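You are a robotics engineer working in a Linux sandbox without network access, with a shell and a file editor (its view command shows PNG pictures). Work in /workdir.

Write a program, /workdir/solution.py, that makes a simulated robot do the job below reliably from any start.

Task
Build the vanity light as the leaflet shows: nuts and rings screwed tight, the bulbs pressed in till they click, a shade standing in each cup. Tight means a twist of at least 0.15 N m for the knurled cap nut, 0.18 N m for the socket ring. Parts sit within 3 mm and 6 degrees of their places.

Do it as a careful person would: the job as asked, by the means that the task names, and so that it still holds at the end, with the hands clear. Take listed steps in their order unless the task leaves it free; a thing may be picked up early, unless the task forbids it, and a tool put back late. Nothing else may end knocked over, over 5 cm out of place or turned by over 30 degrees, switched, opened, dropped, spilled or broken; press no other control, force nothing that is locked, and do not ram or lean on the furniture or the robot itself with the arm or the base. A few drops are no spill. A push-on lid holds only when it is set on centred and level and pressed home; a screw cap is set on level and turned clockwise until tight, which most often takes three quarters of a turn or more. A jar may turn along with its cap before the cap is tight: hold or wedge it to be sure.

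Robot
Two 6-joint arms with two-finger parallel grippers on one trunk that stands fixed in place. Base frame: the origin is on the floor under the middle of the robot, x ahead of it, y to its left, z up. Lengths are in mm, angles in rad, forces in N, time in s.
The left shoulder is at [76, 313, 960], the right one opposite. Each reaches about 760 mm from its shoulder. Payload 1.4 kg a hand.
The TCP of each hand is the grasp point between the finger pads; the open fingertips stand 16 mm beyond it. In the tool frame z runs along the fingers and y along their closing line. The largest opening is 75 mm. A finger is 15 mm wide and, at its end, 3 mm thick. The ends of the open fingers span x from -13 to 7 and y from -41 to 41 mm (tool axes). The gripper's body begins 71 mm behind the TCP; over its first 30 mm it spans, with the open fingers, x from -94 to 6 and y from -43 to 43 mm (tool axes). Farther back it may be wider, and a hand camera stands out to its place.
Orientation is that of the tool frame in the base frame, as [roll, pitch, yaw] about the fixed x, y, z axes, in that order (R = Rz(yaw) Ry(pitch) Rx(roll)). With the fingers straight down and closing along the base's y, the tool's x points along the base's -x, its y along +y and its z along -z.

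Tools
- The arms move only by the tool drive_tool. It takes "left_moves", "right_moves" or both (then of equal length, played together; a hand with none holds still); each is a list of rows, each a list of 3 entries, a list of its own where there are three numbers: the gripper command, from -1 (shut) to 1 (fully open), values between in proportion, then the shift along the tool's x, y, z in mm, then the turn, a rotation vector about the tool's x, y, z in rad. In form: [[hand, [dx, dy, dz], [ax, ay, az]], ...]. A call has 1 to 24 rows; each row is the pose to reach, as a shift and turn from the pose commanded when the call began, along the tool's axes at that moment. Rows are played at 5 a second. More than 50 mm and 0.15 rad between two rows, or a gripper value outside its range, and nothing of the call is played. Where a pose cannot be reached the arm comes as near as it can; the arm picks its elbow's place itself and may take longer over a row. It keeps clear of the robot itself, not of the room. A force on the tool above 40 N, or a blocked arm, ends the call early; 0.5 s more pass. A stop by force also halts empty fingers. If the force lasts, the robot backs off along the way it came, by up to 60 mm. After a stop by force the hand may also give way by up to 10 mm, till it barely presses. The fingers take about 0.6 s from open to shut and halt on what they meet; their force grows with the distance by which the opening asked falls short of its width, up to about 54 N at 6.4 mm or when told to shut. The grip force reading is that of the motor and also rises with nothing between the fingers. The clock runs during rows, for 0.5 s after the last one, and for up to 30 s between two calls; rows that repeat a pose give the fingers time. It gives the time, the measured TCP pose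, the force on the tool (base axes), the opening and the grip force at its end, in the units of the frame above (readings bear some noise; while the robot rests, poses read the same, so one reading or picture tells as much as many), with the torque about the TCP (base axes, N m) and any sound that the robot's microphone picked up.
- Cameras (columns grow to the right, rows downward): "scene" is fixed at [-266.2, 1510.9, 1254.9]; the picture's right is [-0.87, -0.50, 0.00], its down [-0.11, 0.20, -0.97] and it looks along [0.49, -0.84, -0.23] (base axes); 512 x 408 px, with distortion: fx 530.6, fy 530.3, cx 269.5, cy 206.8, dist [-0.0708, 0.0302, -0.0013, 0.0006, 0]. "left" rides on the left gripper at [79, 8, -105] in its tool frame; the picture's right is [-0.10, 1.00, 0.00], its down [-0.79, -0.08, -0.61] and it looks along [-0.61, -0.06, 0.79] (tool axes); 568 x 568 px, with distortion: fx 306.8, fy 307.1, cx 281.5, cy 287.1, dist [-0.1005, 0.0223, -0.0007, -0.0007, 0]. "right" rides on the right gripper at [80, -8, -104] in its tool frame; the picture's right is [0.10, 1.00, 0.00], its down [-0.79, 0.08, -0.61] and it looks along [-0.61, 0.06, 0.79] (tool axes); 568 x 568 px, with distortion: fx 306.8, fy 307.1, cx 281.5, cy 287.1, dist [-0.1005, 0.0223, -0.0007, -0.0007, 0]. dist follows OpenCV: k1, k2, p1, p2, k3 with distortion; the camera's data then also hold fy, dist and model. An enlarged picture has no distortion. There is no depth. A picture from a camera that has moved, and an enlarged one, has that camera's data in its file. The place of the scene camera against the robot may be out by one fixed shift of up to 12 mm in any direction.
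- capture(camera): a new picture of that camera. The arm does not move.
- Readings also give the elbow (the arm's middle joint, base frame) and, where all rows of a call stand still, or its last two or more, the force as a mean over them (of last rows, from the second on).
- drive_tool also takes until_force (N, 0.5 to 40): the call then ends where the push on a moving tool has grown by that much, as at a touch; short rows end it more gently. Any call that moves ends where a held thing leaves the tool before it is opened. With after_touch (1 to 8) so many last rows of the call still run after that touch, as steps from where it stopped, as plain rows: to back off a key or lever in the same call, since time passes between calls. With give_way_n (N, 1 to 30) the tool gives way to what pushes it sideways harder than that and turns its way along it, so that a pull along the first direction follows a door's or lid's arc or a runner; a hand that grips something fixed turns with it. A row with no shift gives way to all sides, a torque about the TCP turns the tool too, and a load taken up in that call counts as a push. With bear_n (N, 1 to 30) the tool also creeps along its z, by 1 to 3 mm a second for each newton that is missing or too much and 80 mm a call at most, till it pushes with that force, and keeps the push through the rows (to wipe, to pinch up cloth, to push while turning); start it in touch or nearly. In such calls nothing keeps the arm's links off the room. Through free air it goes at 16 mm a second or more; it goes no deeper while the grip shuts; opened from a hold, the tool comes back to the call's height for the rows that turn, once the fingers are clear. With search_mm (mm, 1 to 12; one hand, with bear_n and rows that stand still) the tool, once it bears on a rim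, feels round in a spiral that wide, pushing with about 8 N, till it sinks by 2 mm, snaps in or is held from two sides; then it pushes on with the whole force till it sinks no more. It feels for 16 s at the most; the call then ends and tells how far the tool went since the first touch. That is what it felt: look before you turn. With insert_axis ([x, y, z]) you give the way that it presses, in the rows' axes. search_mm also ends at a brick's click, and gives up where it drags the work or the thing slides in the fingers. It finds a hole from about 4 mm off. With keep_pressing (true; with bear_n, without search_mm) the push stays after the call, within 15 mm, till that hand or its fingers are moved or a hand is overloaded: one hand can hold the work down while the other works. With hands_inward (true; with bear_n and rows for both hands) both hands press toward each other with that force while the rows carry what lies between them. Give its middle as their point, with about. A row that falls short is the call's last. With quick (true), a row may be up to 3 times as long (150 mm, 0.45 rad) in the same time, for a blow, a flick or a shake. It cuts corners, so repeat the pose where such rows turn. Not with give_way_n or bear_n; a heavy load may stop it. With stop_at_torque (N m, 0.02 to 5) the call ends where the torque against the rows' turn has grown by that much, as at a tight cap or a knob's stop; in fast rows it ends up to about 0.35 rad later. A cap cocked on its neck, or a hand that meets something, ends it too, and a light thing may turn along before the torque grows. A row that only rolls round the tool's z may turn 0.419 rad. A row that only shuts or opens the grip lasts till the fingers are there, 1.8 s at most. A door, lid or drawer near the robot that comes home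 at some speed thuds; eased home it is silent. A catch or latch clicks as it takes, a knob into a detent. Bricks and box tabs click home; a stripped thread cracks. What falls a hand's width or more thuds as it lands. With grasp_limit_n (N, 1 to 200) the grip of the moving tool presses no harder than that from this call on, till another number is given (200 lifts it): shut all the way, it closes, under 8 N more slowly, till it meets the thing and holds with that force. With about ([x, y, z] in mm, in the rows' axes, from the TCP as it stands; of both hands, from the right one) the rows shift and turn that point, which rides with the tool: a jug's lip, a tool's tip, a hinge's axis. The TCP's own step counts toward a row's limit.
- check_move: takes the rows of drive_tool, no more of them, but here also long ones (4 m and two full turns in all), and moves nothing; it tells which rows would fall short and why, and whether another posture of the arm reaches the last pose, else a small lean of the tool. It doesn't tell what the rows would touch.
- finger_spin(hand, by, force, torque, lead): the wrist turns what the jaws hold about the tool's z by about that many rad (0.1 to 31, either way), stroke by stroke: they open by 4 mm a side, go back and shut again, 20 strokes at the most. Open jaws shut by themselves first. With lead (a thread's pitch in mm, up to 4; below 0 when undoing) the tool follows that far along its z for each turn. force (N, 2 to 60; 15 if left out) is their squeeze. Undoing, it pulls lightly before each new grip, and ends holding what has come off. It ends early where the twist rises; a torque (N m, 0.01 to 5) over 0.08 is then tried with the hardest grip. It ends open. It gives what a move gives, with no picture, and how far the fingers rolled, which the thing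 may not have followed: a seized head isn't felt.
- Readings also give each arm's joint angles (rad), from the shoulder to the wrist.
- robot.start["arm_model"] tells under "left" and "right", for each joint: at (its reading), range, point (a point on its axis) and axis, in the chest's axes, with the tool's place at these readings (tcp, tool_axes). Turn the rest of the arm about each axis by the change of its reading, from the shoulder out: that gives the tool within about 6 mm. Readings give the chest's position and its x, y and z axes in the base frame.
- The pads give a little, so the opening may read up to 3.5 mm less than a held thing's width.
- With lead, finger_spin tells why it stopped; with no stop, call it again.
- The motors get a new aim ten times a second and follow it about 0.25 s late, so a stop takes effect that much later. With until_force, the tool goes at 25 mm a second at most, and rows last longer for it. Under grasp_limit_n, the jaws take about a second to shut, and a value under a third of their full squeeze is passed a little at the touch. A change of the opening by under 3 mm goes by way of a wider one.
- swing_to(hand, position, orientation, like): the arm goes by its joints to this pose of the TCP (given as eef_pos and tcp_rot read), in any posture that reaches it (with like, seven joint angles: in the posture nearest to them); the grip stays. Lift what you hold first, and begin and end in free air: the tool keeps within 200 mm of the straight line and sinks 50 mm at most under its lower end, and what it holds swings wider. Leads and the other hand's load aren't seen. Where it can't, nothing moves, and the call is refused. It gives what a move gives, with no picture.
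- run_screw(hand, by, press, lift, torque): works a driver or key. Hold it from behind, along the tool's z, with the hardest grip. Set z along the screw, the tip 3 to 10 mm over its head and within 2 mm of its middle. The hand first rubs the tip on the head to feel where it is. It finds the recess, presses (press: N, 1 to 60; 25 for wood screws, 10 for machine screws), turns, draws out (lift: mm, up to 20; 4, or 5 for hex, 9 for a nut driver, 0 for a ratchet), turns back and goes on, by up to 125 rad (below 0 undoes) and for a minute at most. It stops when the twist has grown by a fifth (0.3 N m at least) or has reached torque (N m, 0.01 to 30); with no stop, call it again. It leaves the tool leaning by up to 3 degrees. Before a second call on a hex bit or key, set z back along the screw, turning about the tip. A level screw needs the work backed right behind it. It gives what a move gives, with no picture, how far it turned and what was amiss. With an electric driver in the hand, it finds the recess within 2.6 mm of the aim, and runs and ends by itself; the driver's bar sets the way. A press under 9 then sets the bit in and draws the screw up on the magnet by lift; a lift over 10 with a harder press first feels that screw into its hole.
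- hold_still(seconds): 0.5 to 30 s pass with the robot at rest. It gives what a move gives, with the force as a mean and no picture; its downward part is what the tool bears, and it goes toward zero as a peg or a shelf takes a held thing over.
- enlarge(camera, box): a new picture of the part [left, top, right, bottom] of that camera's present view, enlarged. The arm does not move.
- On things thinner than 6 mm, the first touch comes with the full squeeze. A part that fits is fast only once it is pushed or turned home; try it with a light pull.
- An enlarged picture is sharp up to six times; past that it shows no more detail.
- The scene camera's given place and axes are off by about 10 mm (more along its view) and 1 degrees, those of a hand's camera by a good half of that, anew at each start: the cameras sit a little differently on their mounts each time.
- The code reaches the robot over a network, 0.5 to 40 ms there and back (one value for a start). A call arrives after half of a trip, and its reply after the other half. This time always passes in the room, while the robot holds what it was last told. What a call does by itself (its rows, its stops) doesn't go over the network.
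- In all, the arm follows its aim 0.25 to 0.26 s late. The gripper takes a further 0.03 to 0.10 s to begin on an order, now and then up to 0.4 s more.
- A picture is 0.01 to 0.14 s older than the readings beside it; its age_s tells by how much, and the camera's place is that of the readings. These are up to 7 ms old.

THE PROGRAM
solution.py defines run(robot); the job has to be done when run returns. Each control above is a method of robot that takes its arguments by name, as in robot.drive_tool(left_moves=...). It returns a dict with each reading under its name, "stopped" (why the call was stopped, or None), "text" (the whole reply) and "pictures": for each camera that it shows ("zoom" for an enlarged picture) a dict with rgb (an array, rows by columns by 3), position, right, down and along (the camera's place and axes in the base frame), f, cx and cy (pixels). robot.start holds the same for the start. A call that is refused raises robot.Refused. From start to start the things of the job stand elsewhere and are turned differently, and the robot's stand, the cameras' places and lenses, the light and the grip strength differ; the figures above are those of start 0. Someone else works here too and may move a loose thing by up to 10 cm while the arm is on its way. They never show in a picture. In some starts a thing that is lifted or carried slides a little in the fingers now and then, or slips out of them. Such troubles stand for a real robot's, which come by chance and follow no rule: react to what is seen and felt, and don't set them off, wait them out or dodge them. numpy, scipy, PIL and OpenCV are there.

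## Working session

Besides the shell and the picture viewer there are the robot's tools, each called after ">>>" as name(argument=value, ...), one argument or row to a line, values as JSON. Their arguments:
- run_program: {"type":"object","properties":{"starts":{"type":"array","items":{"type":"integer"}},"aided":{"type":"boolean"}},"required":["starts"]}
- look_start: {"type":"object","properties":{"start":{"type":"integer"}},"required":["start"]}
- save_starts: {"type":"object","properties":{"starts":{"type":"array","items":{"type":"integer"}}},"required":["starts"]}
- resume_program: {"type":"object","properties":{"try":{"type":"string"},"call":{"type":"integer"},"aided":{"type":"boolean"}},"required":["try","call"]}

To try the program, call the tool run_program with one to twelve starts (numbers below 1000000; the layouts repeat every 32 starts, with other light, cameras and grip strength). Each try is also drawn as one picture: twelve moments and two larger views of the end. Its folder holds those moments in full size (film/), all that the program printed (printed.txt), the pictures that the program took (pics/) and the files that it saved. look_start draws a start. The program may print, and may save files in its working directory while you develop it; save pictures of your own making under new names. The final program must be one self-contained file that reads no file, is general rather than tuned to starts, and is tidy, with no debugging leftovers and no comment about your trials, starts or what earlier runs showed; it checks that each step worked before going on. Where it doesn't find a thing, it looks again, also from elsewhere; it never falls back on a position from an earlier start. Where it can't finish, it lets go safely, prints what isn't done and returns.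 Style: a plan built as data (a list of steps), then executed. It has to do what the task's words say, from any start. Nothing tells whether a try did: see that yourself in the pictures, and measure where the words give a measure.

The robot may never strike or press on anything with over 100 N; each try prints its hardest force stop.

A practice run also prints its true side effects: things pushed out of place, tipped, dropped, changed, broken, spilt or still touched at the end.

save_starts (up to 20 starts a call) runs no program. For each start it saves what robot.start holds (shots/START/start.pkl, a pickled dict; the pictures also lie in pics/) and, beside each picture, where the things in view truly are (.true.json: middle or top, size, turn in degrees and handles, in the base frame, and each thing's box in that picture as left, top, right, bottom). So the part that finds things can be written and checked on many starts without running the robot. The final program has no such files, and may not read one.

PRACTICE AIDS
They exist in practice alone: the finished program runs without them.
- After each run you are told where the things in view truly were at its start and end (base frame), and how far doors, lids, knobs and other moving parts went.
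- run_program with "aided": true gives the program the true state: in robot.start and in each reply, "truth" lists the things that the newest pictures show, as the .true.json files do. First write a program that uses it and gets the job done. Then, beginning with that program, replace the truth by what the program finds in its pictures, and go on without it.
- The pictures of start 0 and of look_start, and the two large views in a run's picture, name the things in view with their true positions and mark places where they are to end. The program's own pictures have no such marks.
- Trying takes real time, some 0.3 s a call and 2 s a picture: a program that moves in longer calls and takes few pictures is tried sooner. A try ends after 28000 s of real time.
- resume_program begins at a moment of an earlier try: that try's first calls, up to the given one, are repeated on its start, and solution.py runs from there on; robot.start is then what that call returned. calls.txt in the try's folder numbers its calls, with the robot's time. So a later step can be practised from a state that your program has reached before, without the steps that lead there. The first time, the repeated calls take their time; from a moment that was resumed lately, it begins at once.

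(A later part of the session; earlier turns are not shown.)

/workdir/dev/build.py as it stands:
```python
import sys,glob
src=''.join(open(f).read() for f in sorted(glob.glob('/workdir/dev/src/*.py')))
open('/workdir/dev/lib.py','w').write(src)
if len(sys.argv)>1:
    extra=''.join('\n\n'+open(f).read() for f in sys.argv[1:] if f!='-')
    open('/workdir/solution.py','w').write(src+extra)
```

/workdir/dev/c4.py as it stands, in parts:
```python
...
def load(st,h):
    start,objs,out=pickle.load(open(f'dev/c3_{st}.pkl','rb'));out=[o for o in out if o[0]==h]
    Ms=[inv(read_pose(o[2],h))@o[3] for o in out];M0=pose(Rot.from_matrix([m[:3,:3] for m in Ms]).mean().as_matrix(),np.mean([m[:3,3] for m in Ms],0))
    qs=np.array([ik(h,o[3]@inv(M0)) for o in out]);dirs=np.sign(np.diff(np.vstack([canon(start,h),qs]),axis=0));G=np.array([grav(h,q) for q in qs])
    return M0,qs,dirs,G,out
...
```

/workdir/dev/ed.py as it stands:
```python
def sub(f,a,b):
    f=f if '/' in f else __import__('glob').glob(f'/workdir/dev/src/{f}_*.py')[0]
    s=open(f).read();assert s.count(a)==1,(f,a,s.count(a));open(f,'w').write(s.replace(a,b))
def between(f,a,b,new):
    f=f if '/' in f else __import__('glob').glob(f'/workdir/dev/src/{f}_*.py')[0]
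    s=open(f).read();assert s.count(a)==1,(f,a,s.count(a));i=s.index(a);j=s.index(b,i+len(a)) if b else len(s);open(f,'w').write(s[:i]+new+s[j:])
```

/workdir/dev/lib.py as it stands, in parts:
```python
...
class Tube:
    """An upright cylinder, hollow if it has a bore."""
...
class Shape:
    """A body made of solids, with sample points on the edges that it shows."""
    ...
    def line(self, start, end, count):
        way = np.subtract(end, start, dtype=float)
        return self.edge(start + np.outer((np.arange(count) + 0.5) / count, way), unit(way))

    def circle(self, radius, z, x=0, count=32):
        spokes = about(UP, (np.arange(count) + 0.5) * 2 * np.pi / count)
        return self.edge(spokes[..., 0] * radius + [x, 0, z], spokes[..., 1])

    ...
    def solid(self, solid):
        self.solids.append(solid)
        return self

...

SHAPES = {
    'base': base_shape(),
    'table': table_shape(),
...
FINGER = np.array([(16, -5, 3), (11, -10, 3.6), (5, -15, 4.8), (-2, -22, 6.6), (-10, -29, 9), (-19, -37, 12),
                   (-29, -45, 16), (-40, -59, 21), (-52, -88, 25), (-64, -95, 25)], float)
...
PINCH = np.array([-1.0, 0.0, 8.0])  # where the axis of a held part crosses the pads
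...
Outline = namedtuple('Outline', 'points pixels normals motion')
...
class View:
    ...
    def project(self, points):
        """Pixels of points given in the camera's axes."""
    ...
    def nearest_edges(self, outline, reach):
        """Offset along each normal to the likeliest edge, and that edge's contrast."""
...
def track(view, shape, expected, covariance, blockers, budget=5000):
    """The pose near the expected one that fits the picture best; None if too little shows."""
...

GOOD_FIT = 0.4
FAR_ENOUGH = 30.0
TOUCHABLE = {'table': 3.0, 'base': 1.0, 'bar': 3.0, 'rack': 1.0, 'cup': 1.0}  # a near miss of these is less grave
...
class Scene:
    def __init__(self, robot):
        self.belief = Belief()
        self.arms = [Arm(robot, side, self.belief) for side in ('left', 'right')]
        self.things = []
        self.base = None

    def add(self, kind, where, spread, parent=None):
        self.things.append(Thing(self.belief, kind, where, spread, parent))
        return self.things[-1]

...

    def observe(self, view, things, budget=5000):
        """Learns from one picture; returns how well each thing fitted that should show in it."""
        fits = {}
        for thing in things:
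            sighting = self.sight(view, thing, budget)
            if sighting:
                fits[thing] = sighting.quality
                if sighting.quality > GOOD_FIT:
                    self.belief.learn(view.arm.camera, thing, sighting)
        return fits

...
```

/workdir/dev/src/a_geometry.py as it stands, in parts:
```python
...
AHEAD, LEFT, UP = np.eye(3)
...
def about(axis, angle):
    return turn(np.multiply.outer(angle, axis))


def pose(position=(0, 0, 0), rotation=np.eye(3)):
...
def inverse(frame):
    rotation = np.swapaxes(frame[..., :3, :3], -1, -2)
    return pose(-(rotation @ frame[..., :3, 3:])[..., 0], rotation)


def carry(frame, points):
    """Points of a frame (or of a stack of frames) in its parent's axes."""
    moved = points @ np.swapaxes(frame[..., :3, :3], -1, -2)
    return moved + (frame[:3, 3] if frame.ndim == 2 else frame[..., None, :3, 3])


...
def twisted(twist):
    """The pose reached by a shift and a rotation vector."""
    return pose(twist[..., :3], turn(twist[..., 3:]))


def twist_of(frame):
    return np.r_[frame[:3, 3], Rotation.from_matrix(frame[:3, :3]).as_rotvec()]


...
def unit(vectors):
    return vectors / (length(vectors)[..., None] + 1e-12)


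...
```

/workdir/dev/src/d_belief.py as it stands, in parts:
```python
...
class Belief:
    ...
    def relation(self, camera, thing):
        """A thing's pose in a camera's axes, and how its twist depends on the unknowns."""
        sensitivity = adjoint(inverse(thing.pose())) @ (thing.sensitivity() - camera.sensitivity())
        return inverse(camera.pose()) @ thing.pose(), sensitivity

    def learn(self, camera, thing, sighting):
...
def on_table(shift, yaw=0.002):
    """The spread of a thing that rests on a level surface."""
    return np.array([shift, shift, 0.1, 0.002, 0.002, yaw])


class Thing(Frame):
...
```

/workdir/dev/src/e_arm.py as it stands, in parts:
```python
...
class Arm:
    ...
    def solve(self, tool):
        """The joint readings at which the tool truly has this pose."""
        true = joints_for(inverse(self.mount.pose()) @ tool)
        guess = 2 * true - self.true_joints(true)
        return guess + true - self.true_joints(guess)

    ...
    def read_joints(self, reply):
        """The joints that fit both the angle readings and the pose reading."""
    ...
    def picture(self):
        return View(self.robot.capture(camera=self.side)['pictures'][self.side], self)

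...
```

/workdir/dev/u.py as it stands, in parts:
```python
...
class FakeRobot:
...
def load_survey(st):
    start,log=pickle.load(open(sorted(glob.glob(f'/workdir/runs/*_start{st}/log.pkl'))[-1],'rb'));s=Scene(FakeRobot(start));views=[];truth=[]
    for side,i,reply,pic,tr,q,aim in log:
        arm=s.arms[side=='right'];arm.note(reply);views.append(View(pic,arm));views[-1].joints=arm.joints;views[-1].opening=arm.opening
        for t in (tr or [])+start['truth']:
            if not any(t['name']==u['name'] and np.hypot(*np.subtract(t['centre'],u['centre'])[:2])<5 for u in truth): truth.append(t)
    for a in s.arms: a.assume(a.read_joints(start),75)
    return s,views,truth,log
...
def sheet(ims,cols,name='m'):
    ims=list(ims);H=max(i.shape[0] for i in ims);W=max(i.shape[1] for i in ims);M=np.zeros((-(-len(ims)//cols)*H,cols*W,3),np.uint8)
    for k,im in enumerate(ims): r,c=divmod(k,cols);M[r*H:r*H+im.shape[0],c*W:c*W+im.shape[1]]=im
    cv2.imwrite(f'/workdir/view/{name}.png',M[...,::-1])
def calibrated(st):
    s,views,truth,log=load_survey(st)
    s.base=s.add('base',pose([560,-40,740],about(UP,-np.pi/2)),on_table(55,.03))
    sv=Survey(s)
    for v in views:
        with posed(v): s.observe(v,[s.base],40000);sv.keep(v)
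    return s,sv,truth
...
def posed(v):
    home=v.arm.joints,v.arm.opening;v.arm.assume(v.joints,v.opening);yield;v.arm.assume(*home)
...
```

```bash
cd /workdir/dev; cat > v4.py <<'E'
from u import *
log=pickle.load(open('/workdir/runs/005_start9/log.pkl','rb'))
start=pickle.load(open('/workdir/shots/9/start.pkl','rb'));s=Scene(FakeRobot(start));a=s.arms[0];prev=None
for tag,q,r in log:
    j=a.read_joints(r)
    if prev is not None: print(tag.ljust(6),'moved',' '.join('%5.1f'%x for x in (j-prev)*1e3),'  lag',' '.join('%5.1f'%x for x in (q-j)*1e3))
    prev=j
E
python3 v4.py | sed -n '5,80p'
```

```text
hold   moved  -0.1   0.1  -0.2  -0.1   0.0   0.1   lag   2.5  18.1 -18.4  -7.8   8.0   6.1
step   moved   2.2   4.3  -8.6   1.3   4.7   3.5   lag   5.3  18.8 -14.8   0.9  13.3  12.6
step   moved   6.9   1.0  -0.1   0.4   9.6  10.5   lag   3.3  22.8 -19.7  10.5  13.7  12.1
step   moved   0.1   6.4  -3.7   3.3  15.7  12.7   lag   8.2  21.4 -21.0  17.2   8.0   9.4
step   moved   9.3   3.9  -8.5  12.6   1.1  10.0   lag   3.9  22.4 -17.6  14.7  16.9   9.5
step   moved   1.4   3.3  -3.1   3.8  18.3   8.2   lag   7.6  24.2 -19.4  20.9   8.6  11.3
step   moved   6.6   6.0  -1.8   9.9   9.1  10.9   lag   5.9  23.1 -22.6  21.0   9.5  10.4
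step   moved   2.7   2.9  -1.9   9.1  10.9  10.9   lag   8.3  25.3 -25.7  21.9   8.6   9.4
step   moved   9.9   7.4  -6.6  10.7   2.3   9.0   lag   3.4  22.8 -24.1  21.2  16.3  10.4
step   moved   3.3   5.3  -7.7  11.7  15.0  11.7   lag   5.1  22.5 -21.4  19.5  11.2   8.7
step   moved   4.9   6.3 -10.4  15.4   8.9   8.7   lag   5.2  21.2 -16.0  14.1  12.4  10.0
step   moved   4.9   3.9  -1.7   4.9   9.9   8.7   lag   5.3  22.3 -19.3  19.1  12.4  11.3
step   moved   6.2   7.3  -8.7  13.8   9.4   9.2   lag   4.1  20.1 -15.6  15.3  13.1  12.1
step   moved  -0.8   0.1  -0.1   2.4   0.4   1.5   lag  -0.1  15.0 -10.5   2.9   2.7   0.7
step   moved  -3.3  -0.0   0.1   0.2  -2.3  -3.6   lag  -1.8  10.0  -5.6  -7.3  -5.0  -5.7
step   moved  -1.0  -0.3  -0.2  -2.2  -5.2  -7.1   lag  -5.8   5.3  -0.5 -15.1  -9.7  -8.6
step   moved  -4.7  -0.2   0.4 -14.3 -12.4  -8.1   lag  -6.1   0.6   4.1 -10.8  -7.4 -10.5
step   moved  -6.2  -0.9   0.3  -0.4  -8.6 -11.1   lag  -4.9  -3.5   8.8 -20.4  -8.8  -9.4
step   moved  -5.2  -0.7   1.4 -11.1 -10.0  -7.2   lag  -4.7  -7.9  12.4 -19.3  -8.7 -12.3
step   moved  -6.8   0.2   3.3  -7.3  -6.4 -10.3   lag  -2.9 -13.1  14.1 -22.0 -12.3 -11.9
step   moved  -2.7  -0.4   5.5 -14.9 -11.6 -10.6   lag  -5.2 -17.7  13.6 -17.1 -10.8 -11.3
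step   moved  -4.6  -1.2   3.7 -10.5  -9.9  -8.6   lag  -5.6 -21.4  15.0 -16.6 -10.9 -12.7
step   moved  -5.6  -0.4   6.5  -9.4  -9.7 -10.3   lag  -5.0 -26.1  13.5 -17.1 -11.2 -12.4
step   moved  -6.6  -1.0   5.0 -10.1  -8.2 -10.8   lag  -3.4 -30.0  13.4 -17.0 -13.0 -11.6
step   moved  -6.9  -5.6   5.9  -7.4  -7.5 -10.2   lag  -1.5 -29.4  12.6 -19.6 -15.5 -11.3
step   moved  -0.7  -0.1   0.2  -5.0 -15.1  -9.3   lag  -5.8 -34.4  17.4 -24.6 -10.4 -12.1
step   moved  -6.1 -13.4  13.5 -19.5 -10.3 -11.0   lag  -4.6 -25.9   8.9 -15.0 -10.1 -11.1
step   moved  -3.9  -4.3   3.0  -8.1 -10.1 -10.4   lag  -5.7 -26.6  10.9 -17.0 -10.0 -10.6
step   moved  -7.3  -0.1   0.3  -4.1  -5.5 -10.3   lag  -3.4 -31.5  15.6 -22.8 -14.6 -10.4
step   moved  -1.8  -4.8  -0.0  -7.3 -15.8  -9.4   lag  -6.6 -31.7  20.6 -25.5  -8.8 -11.0
step   moved  -8.5 -10.3  16.3 -18.3  -3.7 -10.8   lag  -3.2 -26.4   9.3 -17.3 -15.1 -10.2
step   moved  -2.0  -3.9   2.4  -9.7 -15.0 -10.1   lag  -6.2 -27.5  11.9 -17.6 -10.1 -10.0
step   moved  -6.3  -1.6   2.5  -4.5  -8.9  -8.7   lag  -4.9 -30.8  14.4 -23.1 -11.2 -11.4
step   moved  -5.0  -8.2   5.7 -16.7 -11.3  -8.8   lag  -4.9 -27.6  13.7 -16.4 -10.0 -12.6
step   moved  -5.4  -0.8   5.2  -4.2  -6.3 -12.1   lag  -4.5 -31.8  13.5 -22.2 -13.7 -10.4
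step   moved  -5.5  -7.6   4.4 -12.9  -9.4  -7.1   lag  -3.9 -29.2  14.1 -19.4 -14.3 -13.3
step   moved  -4.1  -1.3   3.4  -4.6 -11.1 -12.4   lag  -4.8 -32.9  15.6 -24.8 -13.3 -10.9
step   moved   0.6   0.1  -0.1  -0.0  -0.2  -1.3   lag  -0.5 -28.0  10.7 -14.8  -3.1   0.4
step   moved   2.1   0.3  -1.3   0.6   2.0   2.6   lag   2.4 -23.3   7.0  -5.4   4.9   7.8
step   moved   2.3  -0.0   0.2   0.5   4.6   7.7   lag   5.2 -18.3   1.8   4.1  10.3  10.0
step   moved   5.6   0.3  -0.3   0.1   7.2   8.9   lag   4.6 -13.6  -2.9  14.0  13.1  11.2
step   moved   3.8  -0.2   0.0  11.2   9.8   8.9   lag   5.8  -8.4  -8.0  12.8  13.3  12.2
step   moved   4.5   1.2  -0.5   5.1  11.8   9.4   lag   6.3  -4.6 -12.5  17.7  11.6  12.8
step   moved   6.0   0.1  -0.9  10.7  11.1  12.5   lag   5.3   0.4 -16.6  17.0  10.5  10.4
step   moved   5.1   0.5  -8.8  14.2  10.1   9.2   lag   5.1   4.8 -12.8  12.8  10.4  11.2
step   moved   4.1   0.4   0.0   4.6   9.3   9.1   lag   6.0   9.5 -17.8  18.2  11.1  12.1
step   moved   6.8   0.3  -2.0  10.1   5.3  11.6   lag   4.2  14.2 -20.8  18.1  15.8  10.4
step   moved   2.3   1.5 -14.0  13.6  14.0   9.2   lag   7.0  17.7 -11.8  14.6  11.8  11.2
step   moved   6.0   4.7  -3.1   9.4  11.7   9.4   lag   6.0  18.0 -13.7  15.1  10.1  11.7
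hold   moved   0.2   0.0  -0.0  -0.0   1.8   2.1   lag   5.8  18.0 -13.7  15.2   8.3   9.6
hold   moved   0.2  -0.1  -0.1   0.0  -0.0  -0.1   lag   5.6  18.0 -13.6  15.2   8.3   9.7
hold   moved   0.3   0.4  -1.5   0.6   0.4   0.7   lag   5.3  17.6 -12.1  14.6   7.9   9.0
ramp4  moved  60.9  55.6 -52.5 112.8 112.8 112.6   lag   4.4  22.0 -19.6  21.8  15.1  16.3
hold   moved  -0.3   1.5  -0.4   6.9   7.3   5.6   lag   4.7  20.5 -19.2  14.8   7.7  10.7
hold   moved   0.2   0.4  -1.6  -0.2  -0.3  -0.2   lag   4.5  20.1 -17.6  15.0   8.1  10.9
ramp4  moved -111.8 -75.4  86.6 -201.8 -213.9 -209.1   lag  -3.7 -24.5  15.8 -23.1 -18.1 -20.0
hold   moved  -1.1   0.4  -0.1  -5.5  -9.6 -12.3   lag  -2.6 -24.8  15.9 -17.6  -8.4  -7.6
hold   moved  -0.1  -0.1   0.1   0.1   0.0   0.0   lag  -2.5 -24.7  15.8 -17.7  -8.4  -7.7
ramp8  moved 114.8  70.0 -76.9 199.3 216.5 218.5   lag   2.6  25.3 -27.4  22.9  15.1  13.8
hold   moved  -0.7   3.1  -7.8  10.1   8.2   6.2   lag   3.3  22.2 -19.6  12.9   6.9   7.6
hold   moved   0.1   0.6  -1.4   0.5  -0.0  -0.1   lag   3.2  21.7 -18.1  12.4   6.9   7.7
ramp8  moved -112.8 -68.5  84.2 -202.8 -220.2 -217.5   lag  -4.0 -29.8  17.7 -24.8 -12.9 -14.8
hold   moved   0.0  -1.5   0.9  -5.2  -4.4  -7.1   lag  -4.0 -28.4  16.8 -19.6  -8.5  -7.7
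hold   moved  -0.0  -0.6   1.3  -0.5  -0.0   0.0   lag  -3.9 -27.8  15.5 -19.1  -8.5  -7.7
ramp16 moved 110.0  68.7 -83.4 203.1 217.4 222.0   lag   6.0  23.6 -21.1  17.8  14.2  10.3
hold   moved   0.2   1.0  -0.7   5.2   1.7   2.4   lag   5.8  22.6 -20.4  12.5  12.4   7.9
hold   moved   0.7   0.1  -1.0  -0.4   1.2   0.6   lag   5.1  22.4 -19.4  12.9  11.3   7.3
ramp16 moved -111.3 -71.4  92.3 -212.8 -212.8 -217.9   lag  -3.6 -26.2   8.3 -14.3 -15.9 -14.8
hold   moved  -0.2   0.1   0.1  -2.9  -3.8  -5.8   lag  -3.4 -26.3   8.2 -11.4 -12.1  -9.0
hold   moved  -0.3  -0.9   1.4  -0.3   0.0   0.1   lag  -3.1 -25.4   6.8 -11.1 -12.1  -9.1
```

```bash
cd /workdir; ls runs/008_start2/pics | head -40 | tr '\n' ' '; cat runs/008_start2/printed.txt | cut -c1-200; cat dev/tile.py | head -20; tail -n 22 runs/008_start2/solution.py
```

```text
000_left.json 000_left.png 000_right.json 000_right.png 000_scene.json 000_scene.png 005_zoom.json 005_zoom.png 006_zoom.json 006_zoom.png 009_zoom.json 009_zoom.png 010_zoom.json 010_zoom.png 019_left.json 019_left.png 020_zoom.json 020_zoom.png 023_left.json 023_left.png 024_zoom.json 024_zoom.png 028_left.json 028_left.png 029_zoom.json 029_zoom.png 032_left.json 032_left.png 033_zoom.json 033_zoom.png 041_right.json 041_right.png 042_zoom.json 042_zoom.png 046_right.json 046_right.png 047_zoom.json 047_zoom.png 050_right.json 050_right.png x it found no way there; nothing moved
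y it found no way there; nothing moved
1 75.0
0.4 53.0
-0.2 29.9
-0.8 7.8
1 74.7
0.4 52.9
-0.2 29.8
-0.8 7.8
import sys,cv2,numpy as np
# usage: tile.py out cols size files...
out=sys.argv[1];cols=int(sys.argv[2]);size=int(sys.argv[3]);fs=sys.argv[4:]
ims=[]
for f in fs:
    im=cv2.imread(f);s=size/max(im.shape[:2])
    im=cv2.resize(im,None,fx=s,fy=s,interpolation=cv2.INTER_CUBIC if s>1 else cv2.INTER_AREA)
    cv2.putText(im,f.split('/')[-1][:-4],(3,14),0,0.5,(0,255,255),1)
    ims.append(im)
H=max(i.shape[0] for i in ims);W=max(i.shape[1] for i in ims)
rows=(len(ims)+cols-1)//cols
M=np.zeros((rows*H,cols*W,3),np.uint8)
for k,im in enumerate(ims):
    r,c=divmod(k,cols);M[r*H:r*H+im.shape[0],c*W:c*W+im.shape[1]]=im
cv2.imwrite(out,M)
    d=np.array(X)-p['position'];v=np.array([d@p['right'],d@p['down'],d@p['along']])
    return cv2.projectPoints(v[None],np.zeros(3),np.zeros(3),np.array([[p['f'],0,p['cx']],[0,p['fy'],p['cy']],[0,0,1]]),np.array(p['dist']))[0].ravel()
def run(robot):
    log=[];sp=robot.start['pictures']['scene'];h='left'
    def go(h,T):
        robot.swing_to(hand=h,position=T[:3,3].tolist(),orientation=Rot.from_matrix(T[:3,:3]).as_euler('xyz').tolist());return robot.hold_still(seconds=0.5)
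    p=np.array([420,250,900.]);d=p-sp['position'];a0=np.arctan2(d[1],d[0]);el=np.arcsin(-d[2]/np.linalg.norm(d))
    for tag,R in (('x',tool_R(a0,-el)),('y',rv([0,0,a0])@rv([0,el,0])@rv([0,0,-a0])@tool_R(a0+np.pi/2,0)),('d',tool_R(a0+.8,0)),('e',tool_R(a0+2.4,0.2))):
        try: r=go(h,pose(R,p))
        except robot.Refused as e: print(tag,e);continue
        for c,w in (([-20,0,-30],55),([0,0,-100],120)):
            u,v=proj(sp,p+R@c);u=np.clip(u,w,511-w);v=np.clip(v,w*.8,407-w*.8)
            log.append((tag,h,r,robot.enlarge(camera='scene',box=[float(x) for x in (u-w,v-w*.8,u+w,v+w*.8)])['pictures']['zoom']))
    go(h,pose(tool_R(0,0),[280,440,990]))
    for h,sg in (('left',1),('right',-1)):
        go(h,pose(tool_R(-sg*.7,.5),[480,-80+sg*100,930]))
        for g in (1,.4,-.2,-.8):
            robot.drive_tool(**{h+'_moves':[[g,[0,0,0],[0,0,0]]]*3});r=robot.hold_still(seconds=0.5);print(g,r[h+'_grip_width'])
            log.append(('g',h,r,robot.capture(camera=h)['pictures'][h]))
            log.append(('gz',h,r,robot.enlarge(camera=h,box=[140,160,420,440])['pictures']['zoom']))
        go(h,pose(tool_R(0,0),[280,sg*440,990]))
    pickle.dump((robot.start,log),open('log.pkl','wb'))
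```

```bash
cd /workdir/dev; cat > v5.py <<'E'
from u import *
from scipy.optimize import least_squares
data=[]
for st in (0,8,14,15):
    s,sv,truth=calibrated(st)
    for arm in s.arms:
        vs=[x.view for x in sv.snapshots if x.view.arm is arm];c=arm.camera
        data.append((vs,c.anchor.copy(),s.belief.covariance[c.block,c.block].copy(),vs[0].opening))
Z=np.array([15,13,11,8,5,1,-3,-7,-11,-15,-19,-24,-29,-34.])
def model(p,op):
    n=len(Z);P=[];T=[]
    back=np.interp(-Z,-FINGER[:,0],FINGER[:,1]);th=np.interp(-Z,-FINGER[:,0],FINGER[:,2])
    for sd in(-1,1):
        a=np.c_[back,sd*(op/2+p[:n]),Z];b=np.c_[0*Z+7,sd*(op/2+th+p[n:2*n]),Z]
        a0=np.c_[back,sd*(op/2+0*Z),Z];b0=np.c_[0*Z+7,sd*(op/2+th),Z]
        P+=[a,b,[[7,sd*(op/2+1.2),16+p[2*n]]]];T+=[unit(np.gradient(a0,axis=0)),unit(np.gradient(b0,axis=0)),[[0,1,0]]]
    return np.vstack(P),np.vstack(T)
n=2*len(Z)+1;x=np.zeros(n+6*len(data))
for it,reach in enumerate((7,4,3,2)):
    obs=[]
    for k,(vs,A,C,op) in enumerate(data):
        P,T=model(x[:n],op);M=inverse(A@twisted(x[n+6*k:n+6*k+6]));px=vs[0].project(carry(M,P));nm=unit(vs[0].project(carry(M,P+.01*T))-px)[:,::-1]*[-1,1]
        o=[v.nearest_edges(Outline(P,px,nm,None),reach) for v in vs];off=np.median([a for a,b in o],0);obs.append((px+off[:,None]*nm,nm))
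    def res(x):
        r=[x[:n]/3,x[3:6]/.3]
        for k,((vs,A,C,op),(px,nm)) in enumerate(zip(data,obs)):
            d=x[n+6*k:n+6*k+6];P,_=model(x[:n],op);e=((vs[0].project(carry(inverse(A@twisted(d)),P))-px)*nm).sum(1)/.25
            r+=[e/np.sqrt(np.sqrt(1+e*e/4)),np.linalg.solve(np.linalg.cholesky(C),d)]
        return np.concatenate(r)
    x=least_squares(res,x).x;print(it,res(x)[n+3:].std())
print('inner',x[:len(Z)]);print('outer',x[len(Z):n-1]+np.interp(-Z,-FINGER[:,0],FINGER[:,2]));print('tip',x[n-1])
for k,(vs,A,C,op) in enumerate(data):
    d=x[n+6*k:n+6*k+6];print(d*[1,1,1,1e3,1e3,1e3],'tip shift',(carry(A@twisted(d)@inverse(A),PINCH)-PINCH))
ims=[]
for k in (0,3,4,7):
    vs,A,C,op=data[k];v=vs[2];P,_=model(x[:n],op);im=cv2.resize(v.rgb,None,fx=4,fy=4,interpolation=cv2.INTER_CUBIC)
    for p in v.project(carry(inverse(A@twisted(x[n+6*k:n+6*k+6])),P)): cv2.circle(im,tuple(np.int32(((p+.5)*4-.5)*16)),24,(0,255,0),-1,cv2.LINE_AA,4)
    ims.append(im[900:1250,600:1750])
sheet(ims[:3],1)
E
python3 v5.py
```

```text
0 2.1113776925477556
1 1.4001655303779628
2 1.0311684512333708
3 0.6082508232140613
inner [0.03 0.03 0.09 0.05 0.   0.18 0.49 0.7  0.91 1.15 1.38 1.54 1.73 1.01]
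outer [ 2.94  3.29  3.66  4.2   4.74  5.43  6.17  6.87  7.8   9.43 11.09 13.19 15.29 17.4 ]
tip 0.8497603144193858
[-0.29 -1.55  0.7   0.53 -3.04 10.62] tip shift [ 0.88 -0.53  1.54]
[-0.21  0.93 -0.34 -0.12 -0.41 -0.15] tip shift [-0.56 -0.21 -0.84]
[-0.06 -1.77  1.4   2.02 -2.3   6.37] tip shift [ 0.77 -0.26  2.35]
[-0.63 -2.02  1.61  0.37  3.18 -6.71] tip shift [ 0.62 -0.28  2.53]
[ 0.71 -0.95  0.21 -2.35 -2.77  6.11] tip shift [0.34 0.35 0.55]
[ 1.23 -0.98  1.53  0.98 -5.74  6.97] tip shift [0.01 0.46 1.89]
[ 0.49 -2.48  1.2  -0.39 -2.22  3.01] tip shift [1.15 0.33 2.44]
[ 0.05 -1.89  0.87 -0.88 -1.74  5.65] tip shift [ 0.87 -0.23  1.78]
```

View /workdir/view/m.png

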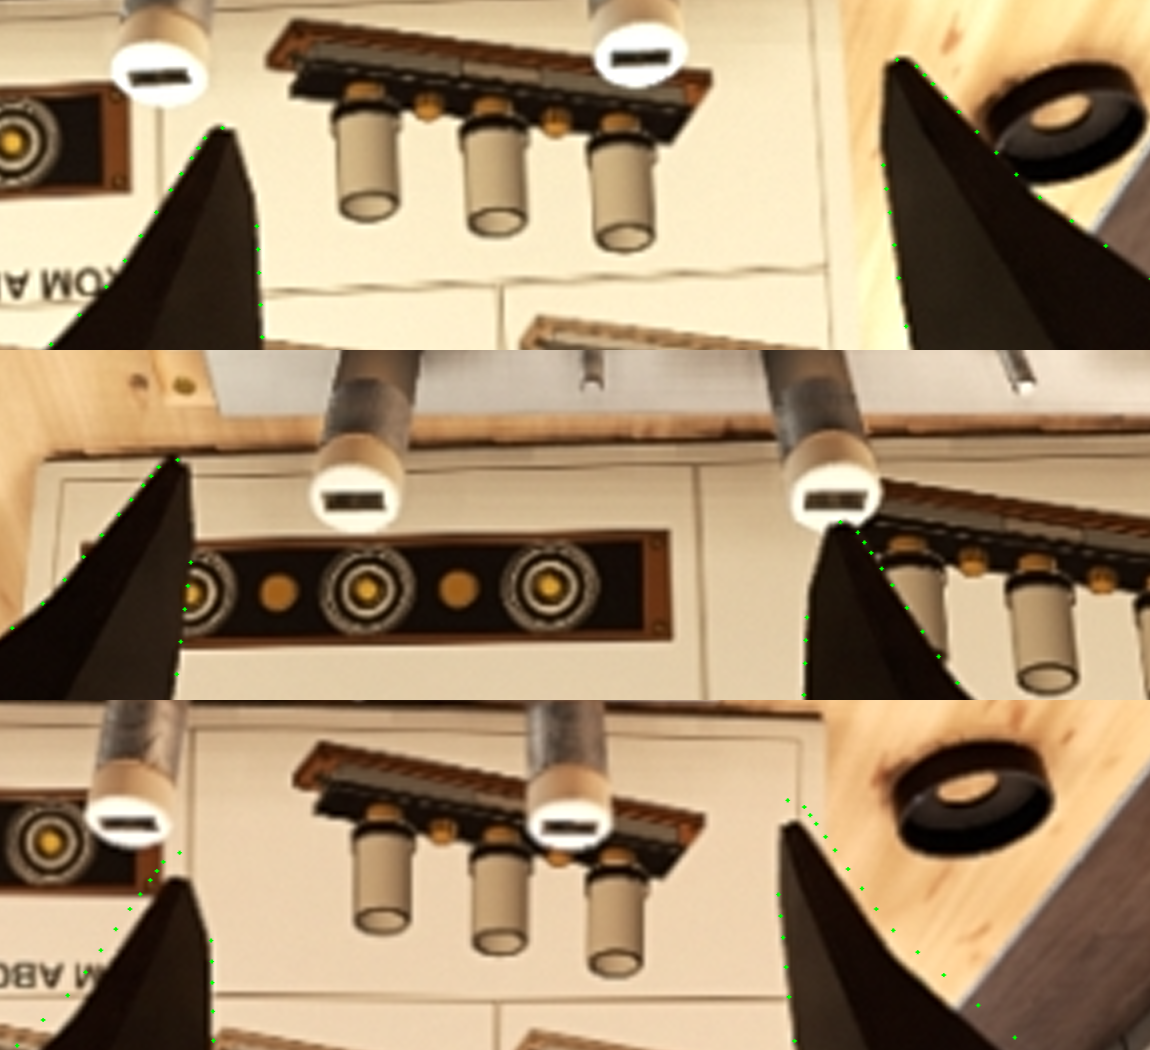

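```bash
cd /workdir/dev; python3 - <<'E'
s=open('v5.py').read()
s=s.replace("Z=np.array([15,13,11,8,5,1,-3,-7,-11,-15,-19,-24,-29,-34.])","Z=np.array([15,12,9,6,3,-1,-5,-9,-13,-17,-21,-26.])")
s=s.replace("a=np.c_[back,sd*(op/2+p[:n]),Z]","a=np.c_[back+p[:n],sd*(op/2+0*Z),Z]").replace("16+p[2*n]]","16+0*p[2*n]]").replace("r=[x[:n]/3,x[3:6]/.3]","r=[x[:n]/3,x[1:4]/1]")
s=s.replace("x=np.zeros(n+6*len(data))","x=np.zeros(n+6*len(data));x[n+2::6]=[2.5,0,3,3,5,2.5,3,2.5]").replace("(7,4,3,2)","(6,5,4,3,2,2)")
s=s.replace("print('inner',x[:len(Z)])","print('inner',x[:len(Z)]+np.interp(-Z,-FINGER[:,0],FINGER[:,1]))")
open('v5.py','w').write(s)
E
python3 v5.py
```

```text
0 2.394755281355633
1 2.110008992366903
2 1.6594203060184407
3 1.2926808322444947
4 0.9706507988330658
5 0.9081969142324534
inner [ -6.37  -9.28 -11.93 -14.67 -17.16 -20.02 -22.6  -25.15 -27.79 -30.34 -32.86 -36.25]
outer [ 2.47  3.04  3.53  4.05  4.58  5.29  8.66  9.03 10.31  9.64 11.35 15.55]
tip 1.2231073592825475e-20
[-0.17 -0.97  1.02  1.48 -3.64 10.85] tip shift [ 0.33 -0.54  1.51]
[-0.15  1.15 -0.08 -1.28 -0.72 -2.35] tip shift [-1.02 -0.16 -0.85]
[ 0.01 -1.37  1.85  2.28 -2.46  6.18] tip shift [ 0.21 -0.27  2.48]
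[-0.83 -1.63  2.04  0.2   4.26 -7.94] tip shift [ 0.03 -0.27  2.62]
[ 1.34  2.36  0.33  2.68 -4.97 17.56] tip shift [-1.7   0.51 -0.91]
[-0.05  0.6   1.7   3.54  1.47 -0.2 ] tip shift [-1.07  0.27  1.27]
[ 0.57 -2.11  1.53 -0.94 -2.67  5.84] tip shift [0.6  0.31 2.44]
[-0.   -1.38  1.3   0.   -1.81  2.12] tip shift [ 0.29 -0.26  1.88]
```

View /workdir/view/m.png

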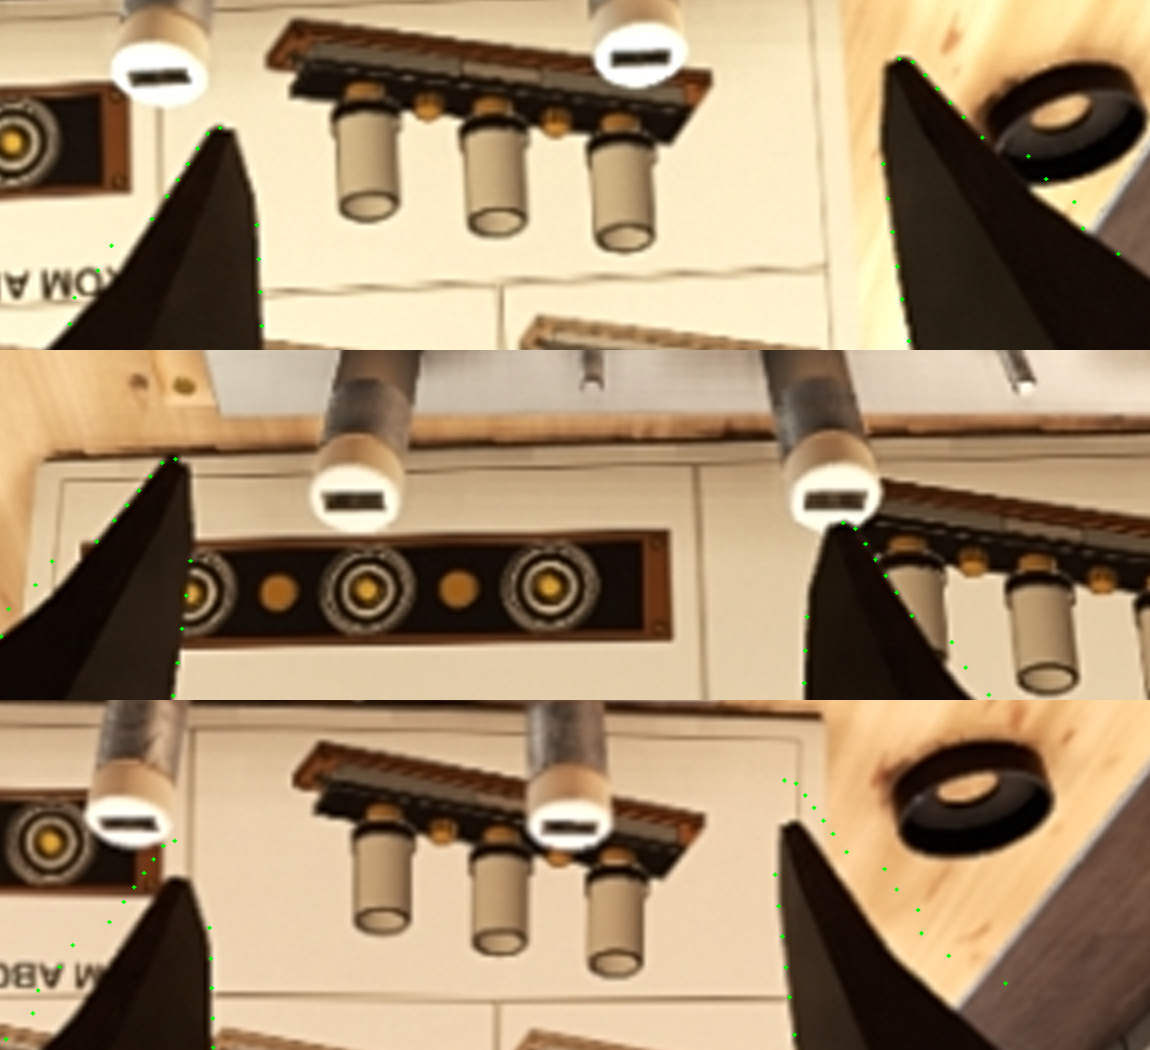

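```bash
cd /workdir/dev; python3 - <<'E'
from ed import *
sub('b','''SHAPES = {
''','''def fingers_shape():
    """The outline of the open fingers as their own camera sees it, in tool axes."""
    fingers = Shape()
    corners = np.array([(-36.2, 0, -26), (-16, 0, 4.6), (-5.5, 0, 16), (7, 0, 16), (7, 2.3, 16), (7, 7.1, -10.6), (7, 13.3, -26)])
    for side in (-1, 1):
        outline = (corners + 37.5 * LEFT) * [1, side, 1]
        for start, end, count in zip(outline, outline[1:], (14, 6, 4, 1, 16, 8)):
            fingers.line(start, end, count)
    return fingers.solid(Tube(1, -80, -79))


SHAPES = {
    'fingers': fingers_shape(),
''')
sub('f','''    def observe(self, view''','''    def see_fingers(self, view):
        """Learns where a camera sits on its hand from the open fingers in its picture."""
        camera, fingers = view.arm.camera, self.fingers[view.arm]
        expected, sensitivity = self.belief.relation(camera, fingers)
        sighting = track(view, fingers.shape, expected, sensitivity @ self.belief.covariance @ sensitivity.T, [], 20000)
        if sighting and sighting.quality > SURE_FIT:
            self.belief.learn(camera, fingers, sighting)
        return sighting

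    def observe(self, view''')
sub('f',"""        self.things = []
""","""        self.fingers = {arm: Thing(self.belief, 'fingers', arm.pose(), (0.5, 0.2, 0.5, 0.002, 0.004, 0.002), arm)
                        for arm in self.arms}
        self.things = []
""")
sub('f',"GOOD_FIT = 0.4\n","GOOD_FIT, SURE_FIT = 0.4, 0.56\n")
E
python3 build.py; cat > v6.py <<'E'
from u import *
ims=[]
for st in (0,8,14,15):
    s,views,truth,log=load_survey(st)
    s.base=s.add('base',pose([560,-40,740],about(UP,-np.pi/2)),on_table(55,.03));q=[];qb=[]
    for v in views:
        with posed(v): q.append(s.see_fingers(v).quality);qb.append(s.observe(v,[s.base],40000).get(s.base,0))
    print(np.array(q),'\n',np.array(qb))
    for k in (2,11):
        v=views[k];f=s.fingers[v.arm];c=v.arm.camera;print('  ',v.arm.side,c.anchor[:3,3],twist_of(f.anchor)*[1,1,1,1e3,1e3,1e3],np.sqrt(np.diag(s.belief.covariance)[c.block])*[1,1,1,1e3,1e3,1e3])
        im=cv2.resize(v.rgb,None,fx=2,fy=2,interpolation=cv2.INTER_CUBIC)
        for p in v.project(carry(inverse(c.anchor)@f.anchor,f.shape.points)): cv2.circle(im,tuple(np.int32(((p+.5)*2-.5)*16)),16,(0,255,0),-1,cv2.LINE_AA,4)
        ims.append(im[440:680,300:860])
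sheet(ims,2)
E
python3 v6.py
```

```text
[0.92 0.92 0.92 0.91 0.85 0.93 0.97 0.94 0.97 0.86 0.88 0.82 0.88 0.89 0.91 0.81 0.8  0.88] 
 [0.67 0.76 0.7  0.7  0.69 0.73 0.77 0.61 0.61 0.67 0.73 0.71 0.73 0.7  0.73 0.73 0.64 0.71]
   left [  77.74    2.74 -103.99] [-0.05  0.02  0.    1.2  -0.68 -1.  ] [0.5  0.55 0.45 1.92 2.91 2.43]
   right [  70.23  -11.34 -103.32] [ 0.07  0.01  0.04 -0.35  0.69  0.04] [0.49 0.54 0.44 1.99 2.95 2.37]
[0.92 0.82 0.91 0.93 0.91 0.9  0.91 0.83 0.88 0.85 0.93 0.85 0.96 0.89 0.83 0.82 0.84 0.92] 
 [0.74 0.73 0.73 0.74 0.77 0.73 0.76 0.71 0.76 0.74 0.76 0.78 0.76 0.78 0.77 0.78 0.71 0.77]
   left [  80.47    0.84 -109.17] [ 0.1  -0.   -0.11  0.71 -2.87 -0.54] [0.5  0.55 0.45 1.93 2.84 2.44]
   right [  82.29   -5.75 -103.67] [ 0.03  0.03 -0.1  -0.85 -0.68  0.58] [0.5  0.54 0.44 1.87 2.78 2.49]
[0.91 0.88 0.95 0.87 0.8  0.89 0.94 0.92 0.89 0.9  0.89 0.92 0.94 0.85 0.89 0.88 0.92 0.91] 
 [0.37 0.16 0.3  0.2  0.3  0.28 0.54 0.39 0.36 0.67 0.76 0.76 0.75 0.73 0.72 0.74 0.64 0.7 ]
   left [  89.06   14.14 -112.38] [-0.08 -0.02 -0.01  0.17  0.5  -0.75] [0.66 0.74 0.53 3.89 3.91 2.52]
   right [  82.22   -7.36 -105.27] [ 0.06  0.01 -0.17  0.56 -1.53 -0.57] [0.53 0.56 0.46 2.07 3.03 2.53]
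[0.9  0.83 0.89 0.85 0.94 0.94 0.93 0.81 0.92 0.89 0.93 0.95 0.93 0.92 0.85 0.86 0.86 0.97] 
 [0.73 0.72 0.78 0.72 0.76 0.75 0.74 0.64 0.74 0.67 0.74 0.77 0.72 0.75 0.73 0.68 0.6  0.73]
   left [ 75.59   9.65 -98.95] [-0.08 -0.03 -0.06  0.25 -0.45 -0.42] [0.48 0.53 0.44 1.88 2.82 2.43]
   right [  80.53   -5.97 -106.29] [ 0.08  0.03 -0.1   0.77 -1.02 -0.38] [0.51 0.55 0.45 1.93 2.88 2.47]
```

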